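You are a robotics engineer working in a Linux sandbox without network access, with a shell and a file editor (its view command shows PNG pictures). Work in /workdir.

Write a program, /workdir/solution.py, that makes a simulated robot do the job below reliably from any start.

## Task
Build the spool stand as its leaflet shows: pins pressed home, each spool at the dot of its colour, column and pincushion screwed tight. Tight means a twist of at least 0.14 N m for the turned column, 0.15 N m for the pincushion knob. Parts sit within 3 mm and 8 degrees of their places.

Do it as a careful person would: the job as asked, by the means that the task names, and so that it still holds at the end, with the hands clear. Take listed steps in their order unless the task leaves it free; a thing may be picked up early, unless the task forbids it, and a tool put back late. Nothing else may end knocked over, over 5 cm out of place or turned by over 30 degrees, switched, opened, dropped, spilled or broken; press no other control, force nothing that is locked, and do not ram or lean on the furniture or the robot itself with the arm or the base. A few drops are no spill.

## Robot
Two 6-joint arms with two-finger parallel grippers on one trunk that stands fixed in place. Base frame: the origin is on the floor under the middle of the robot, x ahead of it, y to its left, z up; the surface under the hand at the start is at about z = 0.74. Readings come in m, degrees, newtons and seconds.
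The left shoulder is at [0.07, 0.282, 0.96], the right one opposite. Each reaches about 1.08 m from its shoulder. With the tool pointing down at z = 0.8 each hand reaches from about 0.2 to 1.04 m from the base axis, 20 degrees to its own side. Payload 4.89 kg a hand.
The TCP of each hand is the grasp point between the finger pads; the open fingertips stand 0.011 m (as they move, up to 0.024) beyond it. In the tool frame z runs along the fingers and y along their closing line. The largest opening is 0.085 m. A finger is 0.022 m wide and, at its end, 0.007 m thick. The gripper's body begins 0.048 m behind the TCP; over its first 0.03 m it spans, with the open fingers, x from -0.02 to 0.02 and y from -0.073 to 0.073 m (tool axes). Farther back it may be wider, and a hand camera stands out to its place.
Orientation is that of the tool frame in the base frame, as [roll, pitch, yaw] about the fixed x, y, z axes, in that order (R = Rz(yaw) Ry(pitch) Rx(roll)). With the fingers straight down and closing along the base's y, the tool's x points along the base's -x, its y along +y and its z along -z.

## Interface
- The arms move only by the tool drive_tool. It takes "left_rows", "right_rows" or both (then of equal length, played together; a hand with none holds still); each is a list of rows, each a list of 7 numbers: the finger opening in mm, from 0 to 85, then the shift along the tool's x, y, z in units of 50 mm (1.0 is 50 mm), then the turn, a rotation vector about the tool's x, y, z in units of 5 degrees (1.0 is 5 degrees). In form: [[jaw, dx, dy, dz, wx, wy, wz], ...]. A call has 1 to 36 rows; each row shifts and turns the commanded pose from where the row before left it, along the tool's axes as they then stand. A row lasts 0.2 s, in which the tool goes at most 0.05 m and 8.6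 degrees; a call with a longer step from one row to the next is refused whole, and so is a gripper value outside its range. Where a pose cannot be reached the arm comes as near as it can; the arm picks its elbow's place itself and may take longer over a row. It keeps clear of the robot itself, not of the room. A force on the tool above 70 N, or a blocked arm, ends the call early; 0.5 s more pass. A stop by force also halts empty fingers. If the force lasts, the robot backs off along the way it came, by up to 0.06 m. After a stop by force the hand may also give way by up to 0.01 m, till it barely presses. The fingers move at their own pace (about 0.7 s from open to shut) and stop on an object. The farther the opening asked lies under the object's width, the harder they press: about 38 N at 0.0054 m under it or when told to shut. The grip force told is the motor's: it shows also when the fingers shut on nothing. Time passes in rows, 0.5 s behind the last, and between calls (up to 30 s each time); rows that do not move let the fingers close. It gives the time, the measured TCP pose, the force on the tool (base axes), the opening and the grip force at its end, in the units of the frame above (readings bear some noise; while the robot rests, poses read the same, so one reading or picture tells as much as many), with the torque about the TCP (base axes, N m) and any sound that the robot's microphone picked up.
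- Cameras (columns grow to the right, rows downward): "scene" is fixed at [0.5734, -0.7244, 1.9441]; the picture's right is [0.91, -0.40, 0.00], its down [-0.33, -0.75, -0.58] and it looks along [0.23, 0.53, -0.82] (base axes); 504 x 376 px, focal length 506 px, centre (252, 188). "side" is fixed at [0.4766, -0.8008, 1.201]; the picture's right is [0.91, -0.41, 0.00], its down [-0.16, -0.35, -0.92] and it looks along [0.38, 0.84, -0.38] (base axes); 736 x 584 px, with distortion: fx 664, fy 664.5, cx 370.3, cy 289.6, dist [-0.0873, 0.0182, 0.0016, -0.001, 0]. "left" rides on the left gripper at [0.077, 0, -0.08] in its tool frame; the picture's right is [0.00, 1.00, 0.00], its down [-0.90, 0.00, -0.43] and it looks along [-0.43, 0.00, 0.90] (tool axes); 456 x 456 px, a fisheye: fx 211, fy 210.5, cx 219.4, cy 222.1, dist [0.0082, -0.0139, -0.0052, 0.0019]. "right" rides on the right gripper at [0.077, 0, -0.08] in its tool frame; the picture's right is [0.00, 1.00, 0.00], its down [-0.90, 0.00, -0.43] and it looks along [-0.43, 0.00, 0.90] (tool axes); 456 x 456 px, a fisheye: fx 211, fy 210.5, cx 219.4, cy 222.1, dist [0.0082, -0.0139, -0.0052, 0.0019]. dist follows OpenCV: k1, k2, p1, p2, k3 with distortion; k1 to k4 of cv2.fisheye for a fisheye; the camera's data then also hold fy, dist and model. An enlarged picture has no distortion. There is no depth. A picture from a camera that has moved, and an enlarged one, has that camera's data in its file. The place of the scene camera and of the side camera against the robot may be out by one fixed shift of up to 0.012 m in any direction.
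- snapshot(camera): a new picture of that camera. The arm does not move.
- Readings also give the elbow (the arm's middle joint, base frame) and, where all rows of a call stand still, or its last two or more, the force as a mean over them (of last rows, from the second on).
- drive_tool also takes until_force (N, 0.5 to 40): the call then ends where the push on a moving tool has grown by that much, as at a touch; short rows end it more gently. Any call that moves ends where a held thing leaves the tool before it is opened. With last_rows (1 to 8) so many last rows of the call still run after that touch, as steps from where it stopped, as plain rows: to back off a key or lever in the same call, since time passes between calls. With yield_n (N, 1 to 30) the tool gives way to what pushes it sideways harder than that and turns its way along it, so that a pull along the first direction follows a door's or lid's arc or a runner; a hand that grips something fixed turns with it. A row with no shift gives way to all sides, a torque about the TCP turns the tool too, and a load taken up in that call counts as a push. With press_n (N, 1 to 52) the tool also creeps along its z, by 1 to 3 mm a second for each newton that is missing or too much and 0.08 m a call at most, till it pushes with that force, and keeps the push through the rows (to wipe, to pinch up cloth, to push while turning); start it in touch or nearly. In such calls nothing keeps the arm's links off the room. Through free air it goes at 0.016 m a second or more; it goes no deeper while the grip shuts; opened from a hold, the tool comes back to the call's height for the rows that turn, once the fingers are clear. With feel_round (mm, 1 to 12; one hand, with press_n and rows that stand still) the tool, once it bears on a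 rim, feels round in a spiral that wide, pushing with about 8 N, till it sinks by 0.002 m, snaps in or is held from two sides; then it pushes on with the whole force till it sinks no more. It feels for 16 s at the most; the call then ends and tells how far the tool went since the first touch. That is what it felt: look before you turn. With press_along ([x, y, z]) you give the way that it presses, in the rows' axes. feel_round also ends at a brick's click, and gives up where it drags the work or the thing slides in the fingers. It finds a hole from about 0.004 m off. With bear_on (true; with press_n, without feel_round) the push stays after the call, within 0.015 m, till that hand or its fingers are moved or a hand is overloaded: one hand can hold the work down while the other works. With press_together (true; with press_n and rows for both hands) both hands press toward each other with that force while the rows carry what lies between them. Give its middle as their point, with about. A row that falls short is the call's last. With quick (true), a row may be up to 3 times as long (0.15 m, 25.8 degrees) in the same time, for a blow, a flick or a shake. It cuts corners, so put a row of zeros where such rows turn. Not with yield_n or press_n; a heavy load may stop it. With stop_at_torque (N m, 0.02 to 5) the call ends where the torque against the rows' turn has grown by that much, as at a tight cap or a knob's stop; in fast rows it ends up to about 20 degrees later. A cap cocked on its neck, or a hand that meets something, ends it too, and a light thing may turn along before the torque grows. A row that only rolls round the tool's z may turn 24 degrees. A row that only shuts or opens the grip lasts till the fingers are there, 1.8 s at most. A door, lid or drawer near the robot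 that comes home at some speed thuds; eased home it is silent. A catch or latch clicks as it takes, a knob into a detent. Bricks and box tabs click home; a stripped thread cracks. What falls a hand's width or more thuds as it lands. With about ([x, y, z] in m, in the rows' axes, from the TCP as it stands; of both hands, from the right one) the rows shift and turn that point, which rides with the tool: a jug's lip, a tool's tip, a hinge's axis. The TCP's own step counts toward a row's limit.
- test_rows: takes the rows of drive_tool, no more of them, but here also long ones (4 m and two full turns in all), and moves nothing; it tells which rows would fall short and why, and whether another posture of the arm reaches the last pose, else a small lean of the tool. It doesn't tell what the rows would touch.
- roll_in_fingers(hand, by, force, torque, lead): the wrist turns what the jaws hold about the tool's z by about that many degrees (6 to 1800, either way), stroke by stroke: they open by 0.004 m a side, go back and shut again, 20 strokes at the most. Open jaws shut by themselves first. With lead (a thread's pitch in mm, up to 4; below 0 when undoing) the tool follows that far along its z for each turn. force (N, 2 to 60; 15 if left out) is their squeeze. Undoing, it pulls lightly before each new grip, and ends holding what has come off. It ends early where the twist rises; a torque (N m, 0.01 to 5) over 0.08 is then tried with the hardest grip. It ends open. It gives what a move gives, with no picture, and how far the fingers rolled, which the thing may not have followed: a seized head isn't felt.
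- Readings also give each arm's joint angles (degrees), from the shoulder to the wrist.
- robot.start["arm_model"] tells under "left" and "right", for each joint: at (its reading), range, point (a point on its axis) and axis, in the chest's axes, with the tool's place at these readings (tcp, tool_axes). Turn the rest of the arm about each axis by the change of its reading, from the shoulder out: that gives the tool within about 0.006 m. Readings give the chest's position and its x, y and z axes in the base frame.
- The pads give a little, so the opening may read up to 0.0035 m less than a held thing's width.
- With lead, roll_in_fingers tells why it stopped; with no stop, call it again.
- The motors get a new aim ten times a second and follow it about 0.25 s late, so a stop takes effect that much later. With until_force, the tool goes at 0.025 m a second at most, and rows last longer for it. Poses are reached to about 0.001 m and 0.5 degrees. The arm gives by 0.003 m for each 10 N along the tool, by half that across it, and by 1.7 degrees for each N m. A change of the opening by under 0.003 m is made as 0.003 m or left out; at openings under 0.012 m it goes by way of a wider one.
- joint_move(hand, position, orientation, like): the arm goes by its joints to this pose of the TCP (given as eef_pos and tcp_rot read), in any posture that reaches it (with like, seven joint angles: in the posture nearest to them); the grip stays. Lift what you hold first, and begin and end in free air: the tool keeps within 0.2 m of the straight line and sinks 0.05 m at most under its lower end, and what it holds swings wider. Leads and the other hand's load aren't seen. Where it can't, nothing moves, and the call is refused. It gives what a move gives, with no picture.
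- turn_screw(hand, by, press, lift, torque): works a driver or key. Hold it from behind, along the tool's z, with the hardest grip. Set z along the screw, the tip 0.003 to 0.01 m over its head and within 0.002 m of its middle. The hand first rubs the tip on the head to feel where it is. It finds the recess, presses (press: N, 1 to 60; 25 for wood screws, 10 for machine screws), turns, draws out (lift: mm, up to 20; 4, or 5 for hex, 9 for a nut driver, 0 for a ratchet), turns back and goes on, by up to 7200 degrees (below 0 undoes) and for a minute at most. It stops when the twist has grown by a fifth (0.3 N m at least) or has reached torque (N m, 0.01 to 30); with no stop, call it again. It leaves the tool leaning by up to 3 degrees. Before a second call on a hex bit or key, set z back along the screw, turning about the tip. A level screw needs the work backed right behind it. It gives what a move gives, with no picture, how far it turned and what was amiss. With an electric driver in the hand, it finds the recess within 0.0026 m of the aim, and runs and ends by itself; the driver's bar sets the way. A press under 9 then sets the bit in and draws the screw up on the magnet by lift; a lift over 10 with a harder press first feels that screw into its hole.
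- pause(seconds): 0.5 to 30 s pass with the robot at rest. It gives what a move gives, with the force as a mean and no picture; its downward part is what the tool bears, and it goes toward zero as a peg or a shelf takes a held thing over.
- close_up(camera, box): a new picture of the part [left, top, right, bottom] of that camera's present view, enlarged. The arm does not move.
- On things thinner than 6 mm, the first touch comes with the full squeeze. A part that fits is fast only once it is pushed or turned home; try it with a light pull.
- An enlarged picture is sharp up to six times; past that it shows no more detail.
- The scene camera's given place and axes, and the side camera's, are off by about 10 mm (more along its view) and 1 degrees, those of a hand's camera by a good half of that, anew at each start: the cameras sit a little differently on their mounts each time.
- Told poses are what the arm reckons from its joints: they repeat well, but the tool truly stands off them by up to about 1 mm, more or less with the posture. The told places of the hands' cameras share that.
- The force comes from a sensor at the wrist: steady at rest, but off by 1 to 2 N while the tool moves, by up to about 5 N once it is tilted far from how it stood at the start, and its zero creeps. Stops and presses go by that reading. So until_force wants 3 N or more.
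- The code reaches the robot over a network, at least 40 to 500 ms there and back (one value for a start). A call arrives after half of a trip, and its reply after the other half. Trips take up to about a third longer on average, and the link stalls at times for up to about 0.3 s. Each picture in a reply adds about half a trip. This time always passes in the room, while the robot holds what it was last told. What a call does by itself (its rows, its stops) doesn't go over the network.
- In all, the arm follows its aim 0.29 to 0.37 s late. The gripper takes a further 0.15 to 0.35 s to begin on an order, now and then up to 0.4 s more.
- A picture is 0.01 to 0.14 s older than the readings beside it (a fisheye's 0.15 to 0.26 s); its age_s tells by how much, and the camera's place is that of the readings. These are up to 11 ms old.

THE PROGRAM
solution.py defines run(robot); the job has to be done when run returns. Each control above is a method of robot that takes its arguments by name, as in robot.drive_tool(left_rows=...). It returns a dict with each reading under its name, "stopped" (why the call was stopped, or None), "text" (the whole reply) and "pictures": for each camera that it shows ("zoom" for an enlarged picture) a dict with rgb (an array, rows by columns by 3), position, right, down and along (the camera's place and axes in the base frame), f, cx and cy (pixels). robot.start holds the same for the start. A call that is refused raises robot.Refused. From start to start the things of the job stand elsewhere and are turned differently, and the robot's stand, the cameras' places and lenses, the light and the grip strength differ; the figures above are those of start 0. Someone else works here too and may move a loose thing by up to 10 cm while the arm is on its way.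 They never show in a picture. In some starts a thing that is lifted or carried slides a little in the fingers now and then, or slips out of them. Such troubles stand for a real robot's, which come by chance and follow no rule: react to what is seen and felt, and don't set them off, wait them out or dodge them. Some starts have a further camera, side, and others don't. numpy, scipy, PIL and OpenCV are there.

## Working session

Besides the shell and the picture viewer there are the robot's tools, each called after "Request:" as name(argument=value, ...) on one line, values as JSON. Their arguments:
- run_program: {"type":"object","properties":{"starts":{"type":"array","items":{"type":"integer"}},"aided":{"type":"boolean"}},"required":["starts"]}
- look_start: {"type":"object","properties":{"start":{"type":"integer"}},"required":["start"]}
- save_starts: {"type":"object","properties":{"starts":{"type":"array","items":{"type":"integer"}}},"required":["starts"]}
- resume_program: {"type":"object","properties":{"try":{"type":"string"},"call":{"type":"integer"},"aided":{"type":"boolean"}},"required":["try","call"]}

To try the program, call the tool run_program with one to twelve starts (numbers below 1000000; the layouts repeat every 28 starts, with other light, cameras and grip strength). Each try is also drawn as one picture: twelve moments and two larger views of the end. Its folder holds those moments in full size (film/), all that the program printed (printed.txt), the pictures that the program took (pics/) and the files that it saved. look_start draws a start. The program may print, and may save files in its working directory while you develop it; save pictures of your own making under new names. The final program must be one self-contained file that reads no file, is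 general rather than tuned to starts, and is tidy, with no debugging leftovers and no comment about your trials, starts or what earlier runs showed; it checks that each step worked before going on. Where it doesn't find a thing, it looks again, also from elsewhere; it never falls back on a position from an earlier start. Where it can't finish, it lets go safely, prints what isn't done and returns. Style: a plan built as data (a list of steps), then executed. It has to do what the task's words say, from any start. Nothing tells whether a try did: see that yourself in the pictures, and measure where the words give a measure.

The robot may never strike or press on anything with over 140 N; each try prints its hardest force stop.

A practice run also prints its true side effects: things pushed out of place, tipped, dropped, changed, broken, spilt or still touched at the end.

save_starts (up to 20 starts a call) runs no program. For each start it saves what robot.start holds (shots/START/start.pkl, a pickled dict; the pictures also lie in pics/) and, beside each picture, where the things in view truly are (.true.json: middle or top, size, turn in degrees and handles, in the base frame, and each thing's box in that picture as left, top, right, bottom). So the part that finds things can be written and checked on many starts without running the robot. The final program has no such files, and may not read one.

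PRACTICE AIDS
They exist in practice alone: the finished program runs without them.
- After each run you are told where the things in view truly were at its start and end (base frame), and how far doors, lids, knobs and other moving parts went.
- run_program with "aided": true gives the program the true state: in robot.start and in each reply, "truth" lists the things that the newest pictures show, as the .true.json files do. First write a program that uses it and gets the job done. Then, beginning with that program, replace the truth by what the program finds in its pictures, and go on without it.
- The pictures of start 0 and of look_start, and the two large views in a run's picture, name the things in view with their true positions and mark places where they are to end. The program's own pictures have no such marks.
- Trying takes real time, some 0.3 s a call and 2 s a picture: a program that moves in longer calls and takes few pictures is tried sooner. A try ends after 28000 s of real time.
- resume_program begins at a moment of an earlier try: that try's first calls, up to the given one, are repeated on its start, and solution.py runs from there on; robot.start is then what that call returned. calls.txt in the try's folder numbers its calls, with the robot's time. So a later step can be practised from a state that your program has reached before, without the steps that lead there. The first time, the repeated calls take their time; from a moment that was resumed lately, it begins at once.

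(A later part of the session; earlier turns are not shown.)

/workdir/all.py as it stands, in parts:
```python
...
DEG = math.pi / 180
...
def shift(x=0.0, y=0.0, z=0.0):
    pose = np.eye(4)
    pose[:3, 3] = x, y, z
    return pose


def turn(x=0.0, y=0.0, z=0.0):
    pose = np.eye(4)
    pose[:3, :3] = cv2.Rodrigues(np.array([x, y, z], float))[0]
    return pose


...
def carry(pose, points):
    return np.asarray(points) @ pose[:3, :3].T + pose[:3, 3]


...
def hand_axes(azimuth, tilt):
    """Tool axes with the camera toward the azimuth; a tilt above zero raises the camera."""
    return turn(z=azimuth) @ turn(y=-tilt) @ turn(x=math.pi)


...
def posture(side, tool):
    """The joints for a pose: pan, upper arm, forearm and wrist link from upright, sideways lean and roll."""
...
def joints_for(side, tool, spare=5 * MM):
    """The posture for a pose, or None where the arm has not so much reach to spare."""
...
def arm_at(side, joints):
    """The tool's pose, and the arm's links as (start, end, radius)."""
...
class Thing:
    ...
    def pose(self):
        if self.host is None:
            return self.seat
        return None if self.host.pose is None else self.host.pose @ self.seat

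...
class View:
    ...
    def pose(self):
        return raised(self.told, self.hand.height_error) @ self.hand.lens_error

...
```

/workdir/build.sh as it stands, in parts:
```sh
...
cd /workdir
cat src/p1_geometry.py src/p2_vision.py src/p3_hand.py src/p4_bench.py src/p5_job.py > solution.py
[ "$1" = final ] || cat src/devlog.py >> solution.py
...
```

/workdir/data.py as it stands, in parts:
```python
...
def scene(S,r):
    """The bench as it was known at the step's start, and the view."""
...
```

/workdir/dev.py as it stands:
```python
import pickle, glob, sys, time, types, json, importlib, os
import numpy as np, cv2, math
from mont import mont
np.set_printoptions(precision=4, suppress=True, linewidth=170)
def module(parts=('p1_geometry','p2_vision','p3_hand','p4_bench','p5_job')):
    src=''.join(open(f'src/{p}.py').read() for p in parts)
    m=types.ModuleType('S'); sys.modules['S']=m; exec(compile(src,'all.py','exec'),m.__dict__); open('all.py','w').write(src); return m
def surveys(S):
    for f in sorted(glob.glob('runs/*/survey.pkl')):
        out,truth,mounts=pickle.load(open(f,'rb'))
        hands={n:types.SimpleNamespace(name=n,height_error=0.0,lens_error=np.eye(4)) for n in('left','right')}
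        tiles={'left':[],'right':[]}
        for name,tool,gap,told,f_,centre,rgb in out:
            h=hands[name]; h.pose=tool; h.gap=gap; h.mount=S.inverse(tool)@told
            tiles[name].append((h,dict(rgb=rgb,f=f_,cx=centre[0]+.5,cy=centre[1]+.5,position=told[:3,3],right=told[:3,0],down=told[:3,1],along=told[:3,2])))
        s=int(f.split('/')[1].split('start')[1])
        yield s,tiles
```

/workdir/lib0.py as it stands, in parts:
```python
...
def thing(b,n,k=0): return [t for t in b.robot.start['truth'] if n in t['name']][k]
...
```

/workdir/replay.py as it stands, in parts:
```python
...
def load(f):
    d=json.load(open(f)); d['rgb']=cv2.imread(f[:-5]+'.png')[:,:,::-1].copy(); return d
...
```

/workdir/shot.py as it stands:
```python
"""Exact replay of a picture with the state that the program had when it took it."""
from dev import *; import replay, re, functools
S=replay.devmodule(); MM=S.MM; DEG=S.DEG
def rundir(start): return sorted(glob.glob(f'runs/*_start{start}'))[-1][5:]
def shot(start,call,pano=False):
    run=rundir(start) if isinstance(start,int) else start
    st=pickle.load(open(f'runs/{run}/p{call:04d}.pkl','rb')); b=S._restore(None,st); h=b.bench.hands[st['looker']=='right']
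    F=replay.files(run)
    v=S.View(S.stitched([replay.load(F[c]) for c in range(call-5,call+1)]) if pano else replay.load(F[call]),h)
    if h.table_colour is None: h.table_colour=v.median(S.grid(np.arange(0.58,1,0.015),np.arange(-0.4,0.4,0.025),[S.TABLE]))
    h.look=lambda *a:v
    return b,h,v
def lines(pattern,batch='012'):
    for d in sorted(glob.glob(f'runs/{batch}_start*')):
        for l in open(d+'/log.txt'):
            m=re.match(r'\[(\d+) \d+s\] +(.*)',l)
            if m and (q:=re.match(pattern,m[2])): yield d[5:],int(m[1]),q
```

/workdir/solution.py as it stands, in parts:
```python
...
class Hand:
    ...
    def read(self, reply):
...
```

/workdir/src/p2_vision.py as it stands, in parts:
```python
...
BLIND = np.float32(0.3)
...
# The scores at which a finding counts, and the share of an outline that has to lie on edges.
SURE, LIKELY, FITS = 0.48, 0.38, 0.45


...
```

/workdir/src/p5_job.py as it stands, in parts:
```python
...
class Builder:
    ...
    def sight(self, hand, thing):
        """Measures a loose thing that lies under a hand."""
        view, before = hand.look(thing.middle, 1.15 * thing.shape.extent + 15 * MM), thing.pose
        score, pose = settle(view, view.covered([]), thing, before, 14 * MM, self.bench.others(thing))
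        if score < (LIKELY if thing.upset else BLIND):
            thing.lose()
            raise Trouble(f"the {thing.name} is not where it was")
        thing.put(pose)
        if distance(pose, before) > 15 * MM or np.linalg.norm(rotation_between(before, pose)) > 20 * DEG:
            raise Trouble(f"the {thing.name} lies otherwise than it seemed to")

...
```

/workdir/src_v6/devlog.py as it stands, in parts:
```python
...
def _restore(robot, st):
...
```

View /workdir/tmp/m.jpg

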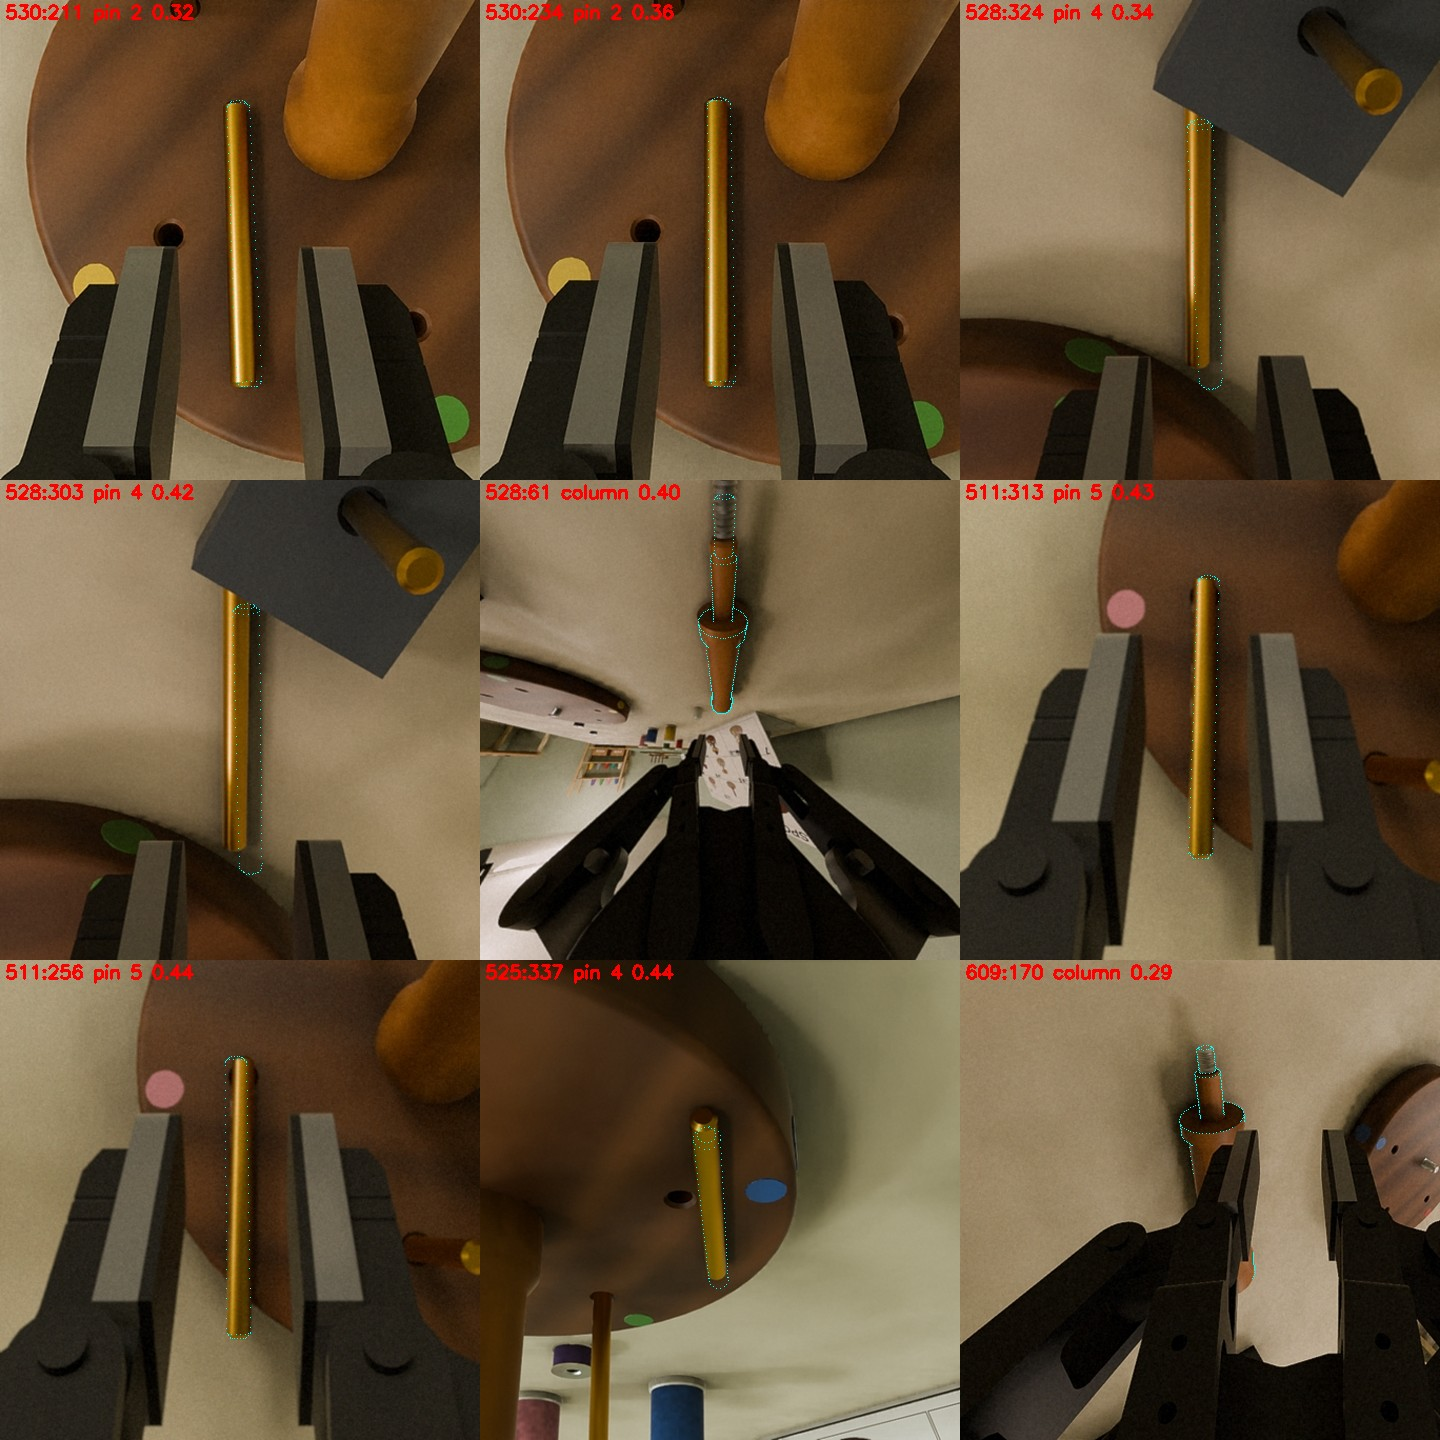

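```bash
cd /workdir && for f in runs/01[2-9]_start*/log.txt runs/02*_start*/log.txt; do grep -B3 "is not where it was" $f | grep -E "settle|TROUBLE" | tail -n 40 | awk -v f=${f:5:12} '/settle/{l=$0} /TROUBLE/{print f, l; l=""}'; done | cut -c1-170
```

```text
012_start301 [531 1396s]   settle bobbin 2 score 0.00 moved [-1.9  1.3 -0.1] at [ 820.7 -137.2  745.6] truth-est [-0.7 -0.8  0.4]
012_start301 [551 1431s]   settle bobbin 2 score 0.00 moved [-2.8  0.1 -0.1] at [ 820.6 -137.1  745.7] truth-est [-0.6 -0.9  0.3]
012_start301 [570 1464s]   settle bobbin 2 score 0.00 moved [-2.6  1.3 -0.2] at [ 820.5 -137.   745.6] truth-est [-0.5 -1.   0.4]
012_start301 [605 1522s]   settle bobbin 2 score 0.00 moved [-0.1  0.7 -0. ] at [ 820.8 -137.   745.6] truth-est [-0.8 -1.   0.4]
012_start301 [640 1576s]   settle bobbin 2 score 0.00 moved [-0.6  0.4 -0.2] at [ 820.7 -137.3  745.5] truth-est [-0.7 -0.7  0.5]
012_start301 [659 1610s]   settle bobbin 2 score 0.00 moved [-2.7  0.6 -0.2] at [ 820.5 -137.1  745.6] truth-est [-0.5 -0.9  0.4]
012_start301 [694 1667s]   settle bobbin 2 score 0.00 moved [-0.6  0.6 -0.1] at [ 820.6 -137.1  745.6] truth-est [-0.6 -0.9  0.4]
012_start302 [524 1338s]   settle bobbin 1 score 0.00 moved [ 0.1 -0.1 -0.2] at [ 610.1 -150.1  745.6] truth-est [-0.1  0.1  0.4]
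012_start302 [544 1370s]   settle bobbin 1 score 0.00 moved [-0.6  0.3 -0.2] at [ 610.2 -150.6  745.5] truth-est [-0.2  0.6  0.5]
012_start302 [563 1401s]   settle bobbin 1 score 0.00 moved [-0.6  0.2 -0.2] at [ 610.3 -150.1  745.6] truth-est [-0.3  0.1  0.4]
012_start302 [582 1431s]   settle bobbin 1 score 0.00 moved [ 0.1  0.9 -0.1] at [ 610.4 -150.3  745.6] truth-est [-0.4  0.3  0.4]
012_start302 [601 1462s]   settle bobbin 1 score 0.00 moved [-1.1  0.3 -0.1] at [ 610.2 -150.5  745.6] truth-est [-0.2  0.5  0.4]
012_start302 [620 1492s]   settle bobbin 1 score 0.00 moved [-0.1  0.4 -0.1] at [ 610.4 -150.2  745.6] truth-est [-0.4  0.2  0.4]
012_start302 [639 1522s]   settle bobbin 1 score 0.00 moved [-0.6  0.8 -0.2] at [ 610.2 -150.2  745.5] truth-est [-0.2  0.2  0.5]
012_start303 [574 1320s]   settle bobbin 1 score 0.00 moved [-0.9 -0.7 -0.2] at [ 724.7 -151.6  745.5] truth-est [0.3 0.6 0.5]
012_start303 [594 1350s]   settle bobbin 1 score 0.00 moved [-1.7 -0.7 -0.1] at [ 724.7 -151.4  745.7] truth-est [0.3 0.4 0.3]
012_start303 [613 1377s]   settle bobbin 1 score 0.00 moved [-1.1 -0.6 -0.1] at [ 724.6 -151.4  745.7] truth-est [0.4 0.4 0.3]
012_start303 [632 1403s]   settle bobbin 1 score 0.00 moved [-1.7 -1.4 -0.1] at [ 724.6 -151.6  745.6] truth-est [0.4 0.6 0.4]
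012_start303 [651 1428s]   settle bobbin 1 score 0.00 moved [-0.5 -1.  -0. ] at [ 724.8 -151.3  745.7] truth-est [0.2 0.3 0.3]
012_start303 [670 1456s]   settle bobbin 1 score 0.00 moved [-0.6 -0.1 -0.1] at [ 724.8 -151.3  745.7] truth-est [0.2 0.3 0.3]
012_start303 [689 1483s]   settle bobbin 1 score 0.00 moved [-1.8 -1.1 -0.1] at [ 724.6 -151.3  745.6] truth-est [0.4 0.3 0.4]
012_start306 [485 1280s]   settle bobbin 2 score 0.00 moved [ 0.4  0.9 -0. ] at [ 683.8 -418.6  745.8] truth-est [ 0.2 -0.4  0.2]
012_start306 [505 1316s]   settle bobbin 2 score 0.00 moved [ 0.2  1.1 -0.1] at [ 683.9 -418.6  745.7] truth-est [ 0.1 -0.4  0.3]
012_start306 [524 1348s]   settle bobbin 2 score 0.00 moved [0.8 0.4 0. ] at [ 684.1 -418.7  745.8] truth-est [-0.1 -0.3  0.2]
012_start306 [543 1382s]   settle bobbin 2 score 0.00 moved [0.9 0.9 0.1] at [ 683.9 -418.6  745.8] truth-est [ 0.1 -0.4  0.2]
012_start306 [562 1415s]   settle bobbin 2 score 0.00 moved [ 0.5 -0.2 -0.1] at [ 683.9 -418.6  745.7] truth-est [ 0.1 -0.4  0.3]
012_start306 [581 1447s]   settle bobbin 2 score 0.00 moved [ 0.1  0.2 -0.2] at [ 684.1 -418.7  745.6] truth-est [-0.1 -0.3  0.4]
012_start306 [600 1479s]   settle bobbin 2 score 0.00 moved [-0.1  1.  -0. ] at [ 683.9 -418.7  745.7] truth-est [ 0.1 -0.3  0.3]
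012_start307 [71 223s]   settle column score 0.18 moved [12.2  8.3  0.1] at [919.6 194.4 755.7] truth-est [-33.6  54.6   0.3] tilt 90
012_start308 [480 1134s]   settle bobbin 1 score 0.00 moved [ 0.1 -0.2 -0.1] at [ 859.4 -153.   745.6] truth-est [-0.4 -0.   0.4]
013_start400 [602 1395s]   settle thimble score 0.06 moved [-4.7  7.6  0. ] at [ 756.  -243.2  751.1] truth-est [109.  265.2  -2.1] tilt 90
013_start400 [622 1439s]   settle thimble score 0.34 moved [-5.  -0.3  0. ] at [866.6  17.9 750. ] truth-est [-1.6  4.1 -1. ] tilt 90
013_start400 [641 1482s]   settle thimble score 0.27 moved [15.3 12.4 -0. ] at [ 475.5 -676.6  749.9] truth-est [389.5 698.6  -0.9] tilt 90
013_start404 [526 1283s]   settle deck score 0.37 moved [-11.8   8.7  -0.1] at [784.7 100.5 752.7] truth-est [-1.7 -0.5  1.3] yaw 97.0 est 168.1 tilt 175
013_start404 [601 1436s]   settle deck score 0.37 moved [-11.2   7.1  -0.1] at [784.9 100.6 752.7] truth-est [-1.9 -0.6  1.3] yaw 97.0 est 130.4 tilt 175
013_start406 [537 1334s]   settle thimble score 0.36 moved [ 1.  -3.  -0.1] at [ 909.7 -181.6  751.3] truth-est [ 0.3  0.6 -0.3]
015_start401 [486 1247s]   settle knob score 0.36 moved [ 3.7  2.4 -0.2] at [ 896.6 -266.6  757.8] truth-est [-1.6 -0.4  1.2] tilt 154
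015_start401 [521 1321s]   settle knob score 0.38 moved [-2.4 -1.6 -0.4] at [ 607.2 -180.8  763.5] truth-est [ 0.8 -0.2 -3.5] tilt 122
015_start401 [542 1359s]   settle knob score 0.08 moved [-16.8  12.2   0.4] at [ 605.7 -165.2  763.9] truth-est [  2.3 -15.8  -3.9] tilt 122
015_start401 [563 1397s]   settle knob score 0.09 moved [-17.3   7.7   0.3] at [ 605.1 -168.2  764.1] truth-est [  2.9 -12.8  -4.1] tilt 122
015_start401 [584 1434s]   settle knob score 0.09 moved [-16.9  11.6   0.1] at [ 605.4 -165.3  764. ] truth-est [  2.6 -15.7  -4. ] tilt 122
015_start401 [605 1472s]   settle knob score 0.10 moved [-17.2   8.9   0.1] at [ 605.1 -168.6  764. ] truth-est [  2.9 -12.4  -4. ] tilt 122
015_start401 [626 1509s]   settle knob score 0.09 moved [-16.1  11.9  -0.1] at [ 606.2 -165.8  763.8] truth-est [  1.8 -15.2  -3.8] tilt 122
017_start511 [256 586s]   settle pin 5 score 0.37 moved [ 0.2  1.3 -0.4] at [726.2 -64.1 765.9] truth-est [-0.2 -0.9  1.1] tilt 90
017_start525 
017_start528 [303 633s]   settle pin 4 score 0.34 moved [-0.5 -0.5 -0.1] at [738.3 118.6 741.8] truth-est [-1.3 -0.6  1.2] tilt 90
017_start529 [311 693s]   settle red spool score 0.02 moved [8.1 1.3 0. ] at [ 746.3 -307.8  764.1] truth-est [80.7 15.8  0.9]
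017_start530 [211 518s]   settle pin 2 score 0.36 moved [-0.3  0.2  0.2] at [711.5 -29.6 766.6] truth-est [-1.5 -0.4  0.4] tilt 90
017_start530 [234 566s]   settle pin 2 score 0.36 moved [-0.1 -0.1  0.2] at [711.4 -29.7 766.5] truth-est [-1.4 -0.3  0.5] tilt 90
017_start531 [70 204s]   settle column score 0.27 moved [ 87.2 -70.7   0.2] at [909.7 193.1 755.2] truth-est [-22.7  18.9   0.8] tilt 90
019_start604 [381 1075s]   settle knob score 0.02 moved [-17.2   4.5  -0. ] at [854.6 -88.7 758.4] 
022_start609 [170 422s]   settle column score 0.29 moved [-0.2  1.6  0.3] at [847.  165.  755.4] truth-est [1.  0.  0.6] tilt 90
```

```bash
cd /workdir && python - <<'E'
p='src/p2_vision.py'; s=open(p).read()
old='''SURE, LIKELY, FITS = 0.48, 0.38, 0.45
'''
new='''SURE, LIKELY, FAINT, FITS = 0.48, 0.38, 0.25, 0.45
'''
assert old in s; open(p,'w').write(s.replace(old,new))
p='src/p5_job.py'; s=open(p).read()
old='if score < (LIKELY if thing.upset else BLIND):'
new='if score < FAINT:'
assert old in s; open(p,'w').write(s.replace(old,new))
E
./build.sh resume 019_start609 82 2; cat tmp/exp_neck.py >> solution.py
```

```text
1997 solution.py
```

Request:
resume_program(try="019_start609", call=82, aided=true)

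```text
start 609: the program ran to its end; ended at 524 s after 114 calls; force stops 0; side effects: none; picture: runs/023_start609/film.png
truly, at the start (base frame, m): spool stand base middle [0.85, 0.029, 0.758], turned -85.0 degrees; red quilting spool middle [0.693, -0.195, 0.765], turned -138.0 degrees; yellow quilting spool middle [0.686, 0.001, 0.765], turned 167.0 degrees; green quilting spool middle [0.727, -0.331, 0.765], turned 141.0 degrees; blue quilting spool middle [0.891, -0.159, 0.765], turned -17.0 degrees; pink quilting spool middle [0.832, -0.224, 0.765], turned -57.0 degrees; bobbin deck middle [0.902, 0.345, 0.753], turned -114.0 degrees; steel thimble middle [0.634, 0.038, 0.751], turned -42.0 degrees; full bobbin middle [0.82, -0.138, 0.746], turned -82.0 degrees; full bobbin middle [0.754, -0.117, 0.746], turned -159.0 degrees; turned column middle [0.848, 0.165, 0.756], turned 0.0 degrees; pincushion knob middle [0.99, 0.127, 0.759], turned -12.0 degrees; brass spool pin middle [0.703, 0.369, 0.781], turned 157.0 degrees; brass spool pin middle [0.688, 0.332, 0.781], turned 157.0 degrees; brass spool pin middle [0.673, 0.295, 0.781], turned 157.0 degrees; brass spool pin middle [0.657, 0.258, 0.781], turned 157.0 degrees
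truly, at the end (base frame, m): spool stand base middle [0.74, -0.001, 0.758], turned -85.0 degrees; red quilting spool middle [0.693, -0.195, 0.765], turned -138.0 degrees; yellow quilting spool middle [0.61, -0.12, 0.765], turned 151.0 degrees; green quilting spool middle [0.727, -0.331, 0.765], turned 141.0 degrees; blue quilting spool middle [0.891, -0.159, 0.765], turned -17.0 degrees; pink quilting spool middle [0.832, -0.224, 0.765], turned -57.0 degrees; bobbin deck middle [0.902, 0.345, 0.753], turned -114.0 degrees; steel thimble middle [0.634, 0.038, 0.751], turned -42.0 degrees; full bobbin middle [0.82, -0.138, 0.746], turned -82.0 degrees; full bobbin middle [0.754, -0.117, 0.746], turned -159.0 degrees; turned column middle [0.789, 0.151, 0.756], turned 70.0 degrees; pincushion knob middle [0.99, 0.127, 0.759], turned -12.0 degrees; brass spool pin middle [0.609, -0.36, 0.743], turned 96.0 degrees; brass spool pin middle [0.688, 0.332, 0.781], turned 157.0 degrees; brass spool pin middle [0.673, 0.295, 0.781], turned 157.0 degrees; brass spool pin middle [0.657, 0.258, 0.781], turned 157.0 degrees
pin 1: the left hand did not arrive: None
pin 1: the left hand did not arrive: None
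pin 1: the left hand did not arrive: None
pin 1: the left hand did not arrive: None
pin 1: the left hand did not arrive: None
pin 1: the left hand did not arrive: None
pin 1: the left hand did not arrive: None
```

```bash
cd /workdir && W=200 ./lg 023_start609 82 300 | grep -v "recognise" | head -120
```

```text
[82 0s] take pin 1 left slant 0 for press [686.7 -5.9 749.8]
[84 267s] fit rack share 0.74 moved [-0.5 0.7 -0.1] turned [0. 0. 0.1] at [673.4 295.3 752.8] 
[85 269s] l n3 [705. 367.9 879.4] roll 29.7 F [0.1 0.6 0.4] Tz 0.02 gap 23.9 
[86 273s] l n17 {until_force: 5} [704.3 369.1 809.2] roll 30.1 F [0.4 0.4 0.5] Tz 0.01 gap 23.9 
[87 275s] l n1 [704.3 369.1 809.3] roll 30.1 F [0.3 0.5 0.5] Tz 0.02 gap 6.0 
[88 277s] l n5 [703.9 369.1 888.9] roll 30.1 F [-0.2 0.4 -0.1] Tz 0.01 gap 6.0 
[89 279s] l n6 [601.4 343.8 884.3] roll 24.8 F [ 0. -0.1 -0.4] Tz 0.0 gap 6.0 
[91 284s] l n1 [601. 343.6 804.9] roll 24.8 F [0.3 0.2 0.2] Tz 0.01 gap 60.3 
[92 286s] l n6 [600.6 343.6 904.4] roll 24.8 F [ 0. -0.2 0. ] Tz -0.02 gap 60.3 
[92 286s] PREPARE
[94 291s] l n1 [ 467.8 240.5 1180.3] roll 7.5 F [-0.4 2. 1.4] Tz -0.1 gap 85.3 
[103 302s] r n1 [ 468.2 -239.1 1180.3] roll 7.6 F [ 0.9 -2. -0.2] Tz 0.1 gap 84.8 
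[112 320s] settle pin 1 score 0.00 moved [0. 0. 0.] at [704.4 369.2 780.8] truth-est [-16.4 -37.2 0.2]
[112 320s] settle pin 1 score 0.61 moved [ 2.1 -4.9 -0.7] at [613.5 359.3 742. ] truth-est [-0.5 -0.3 1. ] tilt 90
[112 320s] settle pin 1 score 0.62 moved [-3.8 -1.7 -0.7] at [613.5 359.3 742. ] truth-est [-0.5 -0.3 1. ] tilt 90
[112 320s] settle pin 1 score 0.16 moved [ 0.8 -2.8 0.7] at [655.2 306.2 743.4] truth-est [ 17.8 -11.2 37.6]
[112 320s] settle pin 1 score 0.45 moved [ 7.5 -1.8 -0.1] at [603. 355.5 768.5] truth-est [ 10. 3.5 -25.5] tilt 90
[112 320s] take pin 1 left slant 90 for stand [ 642.1 -166. 742.7]
[114 330s] settle pin 1 score 0.63 moved [-0.2 -0.4 -0.3] at [613.3 358.9 741.7] truth-est [-0.3 0.1 1.3] tilt 90
[115 332s] l n3 [613.7 358.9 825.8] roll -37.9 F [0.1 0.4 0.6] Tz 0.03 gap 81.1 
[116 336s] l n17 {until_force: 5} [613.6 358.9 755.7] roll -37.4 F [0.2 0.5 0.5] Tz 0.01 gap 81.1 
[117 338s] l n1 [613.4 359. 756.4] roll -37.4 F [-0.1 0.4 2.7] Tz -0.02 gap 69.9 
[118 340s] l n5 [613.1 359.1 785.7] roll -37.4 F [-0.1 0.3 -0.2] Tz -0.01 gap 69.9 
[120 347s] fit pin 1 in hand share 0.99 moved [-0. -0.3 -0. ] turned [-0. 0.5 0. ] at [ 610.7 -179.5 777.2] truth-est [0.3 0.5 1.8] tilt 90
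[121 350s] l n3 [ 611. -179.6 776.6] roll -28.5 F [0.2 0.2 0.1] Tz 0.04 gap 69.9 
[122 352s] l n3 [ 611. -179.7 776.7] roll -28.5 F [0.1 0.3 0.3] Tz 0.04 gap 69.9 
[123 354s] l n11 {until_force: 4} [ 610.7 -180.1 756.7] roll -28.4 F [0.1 0.4 1.6] Tz 0.03 gap 69.9 STOP9 force
[123 354s] left -0.8
[123 354s] release pin 1 at [ 642.1 -166. 742.7]
[124 356s] l n1 [ 610.7 -180.1 756.7] roll -28.4 F [0.2 0.4 0.8] Tz 0.04 gap 81.1 
[125 358s] take pin 1 left slant 90 for stand [ 644.5 -324.3 742.7]
[127 363s] settle pin 1 score 0.58 moved [ 0.5 0. -1. ] at [ 610.5 -180. 741.7] truth-est [0.5 1. 1.3] tilt 90
[128 365s] l n3 [ 609.7 -180.7 826.3] roll -28.2 F [0.4 0.3 0.8] Tz 0.04 gap 81.1 
[129 370s] l n17 {until_force: 5} [ 609.8 -180.4 756.1] roll -28.2 F [0.3 0.3 0.5] Tz 0.02 gap 81.1 
[130 372s] l n1 [ 610.1 -180.6 756.6] roll -28.2 F [0.4 0.3 2.1] Tz 0.04 gap 69.9 
[131 374s] l n5 [ 609.5 -180.4 785.6] roll -28.2 F [ 0.2 0.5 -0.3] Tz 0.0 gap 69.9 
[133 377s] fit pin 1 in hand share 1.00 moved [-0.2 -0.3 -0.1] turned [ 0. -0.5 -0. ] at [ 609.1 -330.4 778.3] truth-est [-0.1 1.4 0.7] tilt 90
[134 380s] l n4 [ 609.4 -327.3 777.8] roll -36.6 F [0.1 0.6 0.5] Tz 0.02 gap 69.9 
[135 382s] l n3 [ 609.4 -327.3 777.8] roll -36.6 F [0. 0.6 0.5] Tz 0.02 gap 69.9 
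[136 384s] l n11 {until_force: 4} [ 609.5 -327.6 758.8] roll -36.6 F [0.1 0.5 1.4] Tz -0.03 gap 69.9 STOP9 force
[136 384s] left 1.7
[136 384s] release pin 1 at [ 644.5 -324.3 742.7]
[137 386s] l n1 [ 609.5 -327.7 758.8] roll -36.6 F [0.2 0.4 0.8] Tz -0.02 gap 81.1 
[138 388s] take pin 1 right slant 90 for stand [ 644.8 -356.2 742.7]
[140 400s] l n1 [ 420.7 400.3 1098.8] roll -18.6 F [0.3 0.6 0.4] Tz 0.05 gap 81.1 
[142 405s] settle pin 1 score 0.56 moved [ 0. 1. -0.8] at [ 610.1 -329. 741.9] truth-est [-0.1 0. 1.1] tilt 90
[143 407s] r n3 [ 610.6 -329.1 836.4] roll -13.9 F [0.9 0.2 0.3] Tz 0.0 gap 16.4 
[144 411s] r n17 {until_force: 5} [ 610.6 -327.6 765.1] roll -13.7 F [ 1. -0.1 -0.3] Tz 0.0 gap 16.4 
[145 413s] r n1 [ 610.6 -327.6 765.2] roll -13.7 F [ 0.8 0. -0.3] Tz -0.01 gap 6.0 
[146 414s] r n5 [ 610.6 -327.7 795.3] roll -13.7 F [ 0.7 0. -0.9] Tz -0.01 gap 6.0 
[147 417s] r n6 [ 610.9 -359.3 801.3] roll -14.2 F [ 0.5 -0.2 -0.3] Tz 0.0 gap 6.0 
[148 417s] fit pin 1 in hand share 0.95 moved [-0.2 0.1 0.5] turned [ 0. -1.5 0.2] at [ 610.4 -359.2 777.5] truth-est [-0.4 0.2 1.5] tilt 90
[149 419s] r n3 [ 611.8 -359.4 787. ] roll -14.0 F [ 0.6 -0.3 -0.5] Tz -0.01 gap 6.0 
[150 421s] r n3 [ 611.8 -359.3 787. ] roll -14.0 F [ 0.4 -0.5 -0.2] Tz 0.0 gap 6.0 
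[151 424s] r n11 {until_force: 4} [ 611.3 -359.5 765.6] roll -14.1 F [ 1.1 0.6 -0.2] Tz 0.01 gap 6.0 STOP10 force
[151 424s] left -0.9
[151 424s] release pin 1 at [ 644.8 -356.2 742.7]
[152 425s] r n1 [ 611.3 -359.5 765.7] roll -14.1 F [1.1 0.4 0. ] Tz 0.01 gap 23.9 
[153 427s] PREPARE
[156 436s] l n1 [ 489.2 284.9 1179.2] roll 0.2 F [-0.7 2.3 1.7] Tz -0.12 gap 85.3 
[165 446s] r n1 [ 489. -283.6 1180.5] roll 0.3 F [ 0.8 -2.6 0.2] Tz 0.18 gap 84.8 
[173 462s] settle pin 1 score 0.00 moved [0. 0. 0.] at [704.4 368.9 780.7] truth-est [-16.4 -36.9 0.3]
[173 462s] settle pin 1 score 0.64 moved [ 3.6 0.2 -0.5] at [ 609.7 -359.9 742.2] truth-est [-0.7 -0.1 0.8] tilt 90
[173 462s] settle pin 1 score 0.64 moved [-5.2 -0.6 -0.5] at [ 609.7 -360. 742.2] truth-est [-0.7 -0. 0.8] tilt 90
[173 462s] STEP pin 1
[173 462s] take pin 1 left slant 45 for press [686.8 -7.1 750. ]
[175 478s] l n36 [ 640.4 -283.7 906.5] roll 49.0 F [-1. 3.1 2.1] Tz -0.26 gap 17.2 {left hand out of reach, approached as far as the arm can: row 32 (row 32: the arm would meet the other arm; short by
[176 480s] l n3 [ 639.1 -281.7 888.5] roll 49.1 F [-1. 2.7 2.4] Tz -0.22 gap 17.2 
[176 480s] TROUBLE the left hand did not arrive: None
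[176 480s] PREPARE
[177 481s] l n27 [ 639.1 -281.9 893.6] roll 49.1 F [-0.8 2.4 1.7] Tz -0.22 gap 17.2 {left hand out of reach, approached as far as the arm can: row 1 (row 1: the arm would meet the other arm; short by 
[177 481s] TROUBLE the left hand did not arrive: None
[177 481s] PREPARE
[178 482s] l n30 [ 639.1 -281.9 893.5] roll 49.1 F [-1.1 2.5 1.8] Tz -0.22 gap 17.2 {left hand out of reach, approached as far as the arm can: row 1 (row 1: the arm would meet the other arm; short by 
[178 482s] TROUBLE the left hand did not arrive: None
[178 482s] PREPARE
[179 483s] l n27 [ 639.2 -281.9 893.5] roll 49.1 F [-0.9 2.3 1.7] Tz -0.21 gap 17.2 {left hand out of reach, approached as far as the arm can: row 1 (row 1: the arm would meet the other arm; short by 
[179 483s] TROUBLE the left hand did not arrive: None
[179 483s] PREPARE
[180 484s] l n29 [ 639.1 -281.9 893.5] roll 49.1 F [-1.2 2.4 1.7] Tz -0.22 gap 17.2 {left hand out of reach, approached as far as the arm can: row 1 (row 1: the arm would meet the other arm; short by 
[180 484s] TROUBLE the left hand did not arrive: None
[180 484s] PREPARE
[181 486s] l n29 [ 639.2 -281.9 893.5] roll 49.1 F [-1. 2.5 1.9] Tz -0.22 gap 17.2 {left hand out of reach, approached as far as the arm can: row 1 (row 1: the arm would meet the other arm; short by 0
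[181 486s] TROUBLE the left hand did not arrive: None
[181 486s] PREPARE
[182 487s] l n28 [ 639.1 -282. 893.5] roll 49.1 F [-1.1 2.4 1.6] Tz -0.22 gap 17.2 {left hand out of reach, approached as far as the arm can: row 1 (row 1: the arm would meet the other arm; short by 0
[182 487s] TROUBLE the left hand did not arrive: None
[182 487s] NECK (90, np.float64(0.011800000000000001), stand, 90)
[182 487s] take column left slant 90 for stand [861.3 123.6 755.3]
[184 495s] settle column score 0.28 moved [-1.3 0.6 0.4] at [846.8 164.8 755.1] truth-est [1.2 0.2 0.9] tilt 90
[185 497s] l n3 [903.6 164.7 842.5] roll 163.2 F [0.6 0. 0.1] Tz -0.02 gap 23.1 
[186 502s] l n17 {until_force: 5} [902.7 164.6 772.6] roll 163.2 F [ 0.5 -0.3 0.3] Tz -0.05 gap 23.1 
[187 503s] l n1 [902.7 164.6 772.7] roll 163.2 F [ 0.4 -0.4 0.4] Tz -0.03 gap 12.0 
[188 505s] l n5 [902.7 164.4 802.7] roll 163.2 F [ 0.5 -0.2 -0.8] Tz -0.06 gap 11.7 
[190 512s] fit column in hand share 0.94 moved [ 0.2 -0.1 -0.2] turned [-0. -0.1 -0.2] at [789.1 149.9 791.1] truth-est [-0.1 0.1 0.9] tilt 90
[191 515s] l n4 [738. 169.3 796.8] roll -10.5 F [0.2 0.7 0.1] Tz 0.01 gap 11.7 
[192 517s] l n3 [738. 169.3 796.8] roll -10.5 F [0.1 0.8 0.2] Tz 0.01 gap 11.7 
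[193 520s] l n11 {until_force: 4} [738.7 168.9 776.2] roll -10.5 F [0.3 0.7 1.7] Tz 0.03 gap 11.7 STOP9 force
[193 520s] left 0.1
[193 520s] release column at [861.3 123.6 755.3]
[194 521s] l n1 [738.7 168.9 776.2] roll -10.5 F [0.1 0.6 0.8] Tz 0.03 gap 46.0 
[196 524s] settle column score 0.68 moved [0.5 0.7 0. ] at [790.5 150.5 755.4] truth-est [-1.5 0.5 0.6] tilt 90
```

```bash
cd /workdir && export OMP_NUM_THREADS=1 && grep -E "^\[(175|177) " runs/023_start609/log.txt | cut -c1-700; grep -E "^ *(174|175|176)\b" runs/023_start609/calls.txt | cut -c1-300; cat > t_arms.py <<'E'
from shot import *
b,h,v=shot('023_start609',184)
st=pickle.load(open('runs/023_start609/s0176.pkl','rb')); b=S._restore(None,st)
np.set_printoptions(precision=3)
for h in b.bench.hands:
    j=S.posture(h.side,h.pose); t,links=S.arm_at(h.side,j)
    print(h.name,(j/DEG).round(),h.pose[:3,3],h.pose[:3,2])
    for l in links: print('   ',l)
E
python t_arms.py; grep -l "meet the other arm" runs/*/log.txt
```

```text
[175 478s]     l n36  [ 640.4 -283.7  906.5] roll 49.0 F [-1.   3.1  2.1] Tz -0.26 gap 17.2 gf 0.0  {'left hand out of reach, approached as far as the arm can': 'row 32 (row 32: the arm would meet the other arm; short by 0.004 m and 0.0 degrees)'}
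[177 481s]     l n27  [ 639.1 -281.9  893.6] roll 49.1 F [-0.8  2.4  1.7] Tz -0.22 gap 17.2 gf 0.0  {'left hand out of reach, approached as far as the arm can': 'row 1 (row 1: the arm would meet the other arm; short by 0.021 m and 0.0 degrees)'}
[177 481s] TROUBLE the left hand did not arrive: None
[177 481s] PREPARE
174 470.7 s drive_tool
175 478.1 s drive_tool
176 479.6 s drive_tool
left [-51.  62. 109.  21.  36.  49.] [ 0.639 -0.282  0.888] [ 0.637  0.143 -0.758]
    (array([-0.047,  0.333,  0.96 ]), array([0.189, 0.042, 1.161]), 0.07)
    (array([0.296, 0.129, 1.161]), array([ 0.53 , -0.159,  1.036]), 0.055)
    (array([ 0.546, -0.147,  1.036]), array([ 0.426, -0.244,  1.036]), 0.05)
    (array([ 0.414, -0.229,  1.029]), array([ 0.485, -0.316,  1.072]), 0.05)
    (array([ 0.472, -0.319,  1.087]), array([ 0.539, -0.304,  1.007]), 0.047)
right [-19. -22.  92.   0.   0.  19.] [ 0.42 -0.4   1.1 ] [ 0.002  0.    -1.   ]
    (array([ 0.104, -0.289,  0.96 ]), array([-0.045, -0.239,  1.355]), 0.07)
    (array([-0.089, -0.369,  1.355]), array([ 0.282, -0.495,  1.342]), 0.055)
    (array([ 0.275, -0.514,  1.342]), array([ 0.325, -0.368,  1.342]), 0.05)
    (array([ 0.306, -0.362,  1.342]), array([ 0.419, -0.4  ,  1.342]), 0.05)
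    (array([ 0.419, -0.4  ,  1.362]), array([ 0.419, -0.4  ,  1.257]), 0.047)
runs/013_start411/log.txt
runs/019_start607/log.txt
runs/023_start609/log.txt
```

```bash
cd /workdir && export OMP_NUM_THREADS=1 && grep -h -B3 -A3 "meet the other arm" runs/013_start411/log.txt runs/019_start607/log.txt | cut -c1-330; cat > t_park.py <<'E'
from shot import *
from scipy.spatial import cKDTree
rng=np.random.default_rng(0)
def balls(side,j):
    t,links=S.arm_at(side,j)
    links=links+[(S.carry(t,[0,0,-.16]),S.carry(t,[0,0,-.02]),.05),(S.carry(t,[0,-.05,-.06]),S.carry(t,[0,.05,-.06]),.03),(S.carry(t,[0,-.045,0]),S.carry(t,[0,.045,0]),.02),(S.carry(t,[.03,0,-.1]),S.carry(t,[.09,0,-.1]),.025)]
    return np.concatenate([np.column_stack([np.linspace(a,b,10),np.full(10,r)]) for a,b,r in links])
W=[];P=[]
while len(W)<4000:
    p=rng.uniform([.55,-.48,.76],[1.05,.1,1.05])
    t=S.shift(*p)@S.turn(z=rng.uniform(0,6.283))@S.turn(y=rng.uniform(0,60)*DEG)@S.turn(z=rng.uniform(0,6.283))@S.turn(x=math.pi)
    j=S.joints_for(1,t)
    if j is not None: W.append(balls(1,j)); P.append(p)
W=np.array(W);P=np.array(P)
for park in [(.42,.40,1.10),(.42,.40,1.25),(.42,.40,1.35),(.35,.45,1.10),(.35,.45,1.25),(.35,.45,1.35),(.33,.42,1.3),(.3,.45,1.3),(.3,.5,1.25),(.36,.46,1.3),(.38,.48,1.3),(.4,.45,1.4)]:
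    j=S.joints_for(-1,S.shift(park[0],-park[1],park[2])@S.hand_axes(math.pi,0))
    if j is None: print(park,'no'); continue
    B=balls(-1,j)
    d=np.array([(np.linalg.norm(w[:,None,:3]-B[None,:,:3],axis=2)-w[:,None,3]-B[None,:,3]).min() for w in W])
    print(park,(j/DEG).round(),'extent x',round((B[:,0]-B[:,3]).min(),2),'y',round((B[:,1]-B[:,3]).min(),2),'z',round((B[:,2]+B[:,3]).max(),2),'share<4cm',(d<.04).mean().round(4),'<2cm',(d<.02).mean().round(4),'min',d.min().round(3))
E
python t_park.py
```

```text
[34 102s]   settle base score 0.66 moved [ 2.4  1.8 -1.8] at [648.2 160.6 763.4] truth-est [ 12.8   3.4 -11.9] yaw -68.0 est -157.3
[36 108s]   settle base score 0.69 moved [ 1.   4.  -1.8] at [659.1 149.3 763.8] truth-est [  1.9  14.7 -12.3] yaw -68.0 est -158.0
[38 113s]   settle base score 0.70 moved [-2.9  1.   0.8] at [663.6 151.  760.2] truth-est [-2.6 13.  -8.7] yaw -68.0 est -157.4
[39 117s]     r n11  [577.5 206.  889.4] roll -87.0 F [ 0.7 -2.   3. ] Tz 0.16 gap 85.2 gf 0.1  {'right hand out of reach, approached as far as the arm can': 'row 8 (row 8: the arm would meet the other arm; short by 0.004 m and 3.0 degrees)'}
[40 117s]   settle base score 0.76 moved [-1.5  0.5  3.6] at [667.8 161.1 764.9] truth-est [ -6.8   2.9 -13.4] yaw -68.0 est -157.5
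[42 123s]   settle base score 0.63 moved [-1.1 -0.5 -1.6] at [674.8 163.3 758.6] truth-est [-13.8   0.7  -7.1] yaw -68.0 est -157.4
[42 123s] calibrated right [ 4.8  9.8 10.5] [ 1.7 -2.3  3.5] -0.18 [662.3 162.5 740. ]
--
[34 119s]   settle base score 0.75 moved [ 0.7 -0.5  0. ] at [658.4 172.1 752. ] 
[36 126s]   settle base score 0.78 moved [-0.8  0.8  0.6] at [653.1 162.1 747.1] 
[38 132s]   settle base score 0.73 moved [-1.8 -1.3  1.4] at [661.1 158.1 744.2] 
[39 138s]     r n11  [580.4 204.8 891.8] roll -87.7 F [-0.5  0.4  0.4] Tz -0.02 gap 85.2 gf 0.1  {'right hand out of reach, approached as far as the arm can': 'row 8 (row 8: the arm would meet the other arm; short by 0.003 m and 2.0 degrees)'}
[40 138s]   settle base score 0.78 moved [-0.6 -0.7  0.3] at [662.8 154.4 752.3] 
[42 145s]   settle base score 0.60 moved [ 0.8 -1.1  1.8] at [666.  160.6 743.8] 
[42 145s] calibrated right [-1.3  3.6 -2.2] [-6.7 -9.8 -2.7] -0.41 [661.1 163.6 740. ]
(0.42, 0.4, 1.1) [-19. -22.  92.  -0.   0.  19.] extent x -0.14 y -0.56 z 1.42 share<4cm 0.028 <2cm 0.0173 min -0.084
(0.42, 0.4, 1.25) [-19. -19.  71.  -0.   0.  19.] extent x -0.12 y -0.56 z 1.56 share<4cm 0.0055 <2cm 0.0022 min -0.036
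(0.42, 0.4, 1.35) [-19. -12.  56.  -0.   0.  19.] extent x -0.08 y -0.56 z 1.66 share<4cm 0.0002 <2cm 0.0002 min 0.01
(0.35, 0.45, 1.1) [-33. -33.  86.  -0.   0.  33.] extent x -0.19 y -0.57 z 1.41 share<4cm 0.0062 <2cm 0.002 min -0.061
(0.35, 0.45, 1.25) [-33. -28.  66.  -0.   0.  33.] extent x -0.16 y -0.57 z 1.56 share<4cm 0.0008 <2cm 0.0 min 0.025
(0.35, 0.45, 1.35) [-33. -21.  53.  -0.   0.  33.] extent x -0.12 y -0.57 z 1.66 share<4cm 0.0 <2cm 0.0 min 0.068
(0.33, 0.42, 1.3) [-30. -28.  58.  -0.   0.  30.] extent x -0.17 y -0.55 z 1.61 share<4cm 0.0 <2cm 0.0 min 0.049
(0.3, 0.45, 1.3) no
(0.3, 0.5, 1.25) no
(0.36, 0.46, 1.3) [-34. -24.  61.  -0.   0.  34.] extent x -0.14 y -0.58 z 1.61 share<4cm 0.0 <2cm 0.0 min 0.048
(0.38, 0.48, 1.3) [-35. -21.  62.  -0.   0.  35.] extent x -0.12 y -0.6 z 1.61 share<4cm 0.0 <2cm 0.0 min 0.05
(0.4, 0.45, 1.4) [-28. -10.  48.  -0.   0.  28.] extent x -0.06 y -0.59 z 1.71 share<4cm 0.0 <2cm 0.0 min 0.078
```

```bash
cd /workdir && ls shots | tr '\n' ' '; python - <<'E'
import cv2,glob,numpy as np
ims=[]
for s in range(28):
    f=glob.glob(f'shots/{s}/pics/*scene.png')
    im=cv2.resize(cv2.imread(f[0]),(320,240),interpolation=cv2.INTER_AREA) if f else np.zeros((240,320,3),np.uint8)
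    cv2.putText(im,str(s),(5,18),0,.6,(0,0,255),2); ims.append(im)
ims+= [0*ims[0]]*2
cv2.imwrite('tmp/m.jpg',np.vstack([np.hstack(ims[i:i+6]) for i in range(0,30,6)]),[1,88])
E
```

```text
0 1 10 11 12 13 14 15 16 17 18 19 2 20 21 22 23 24 25 26 27 3 4 5 6 7 8 9 
```

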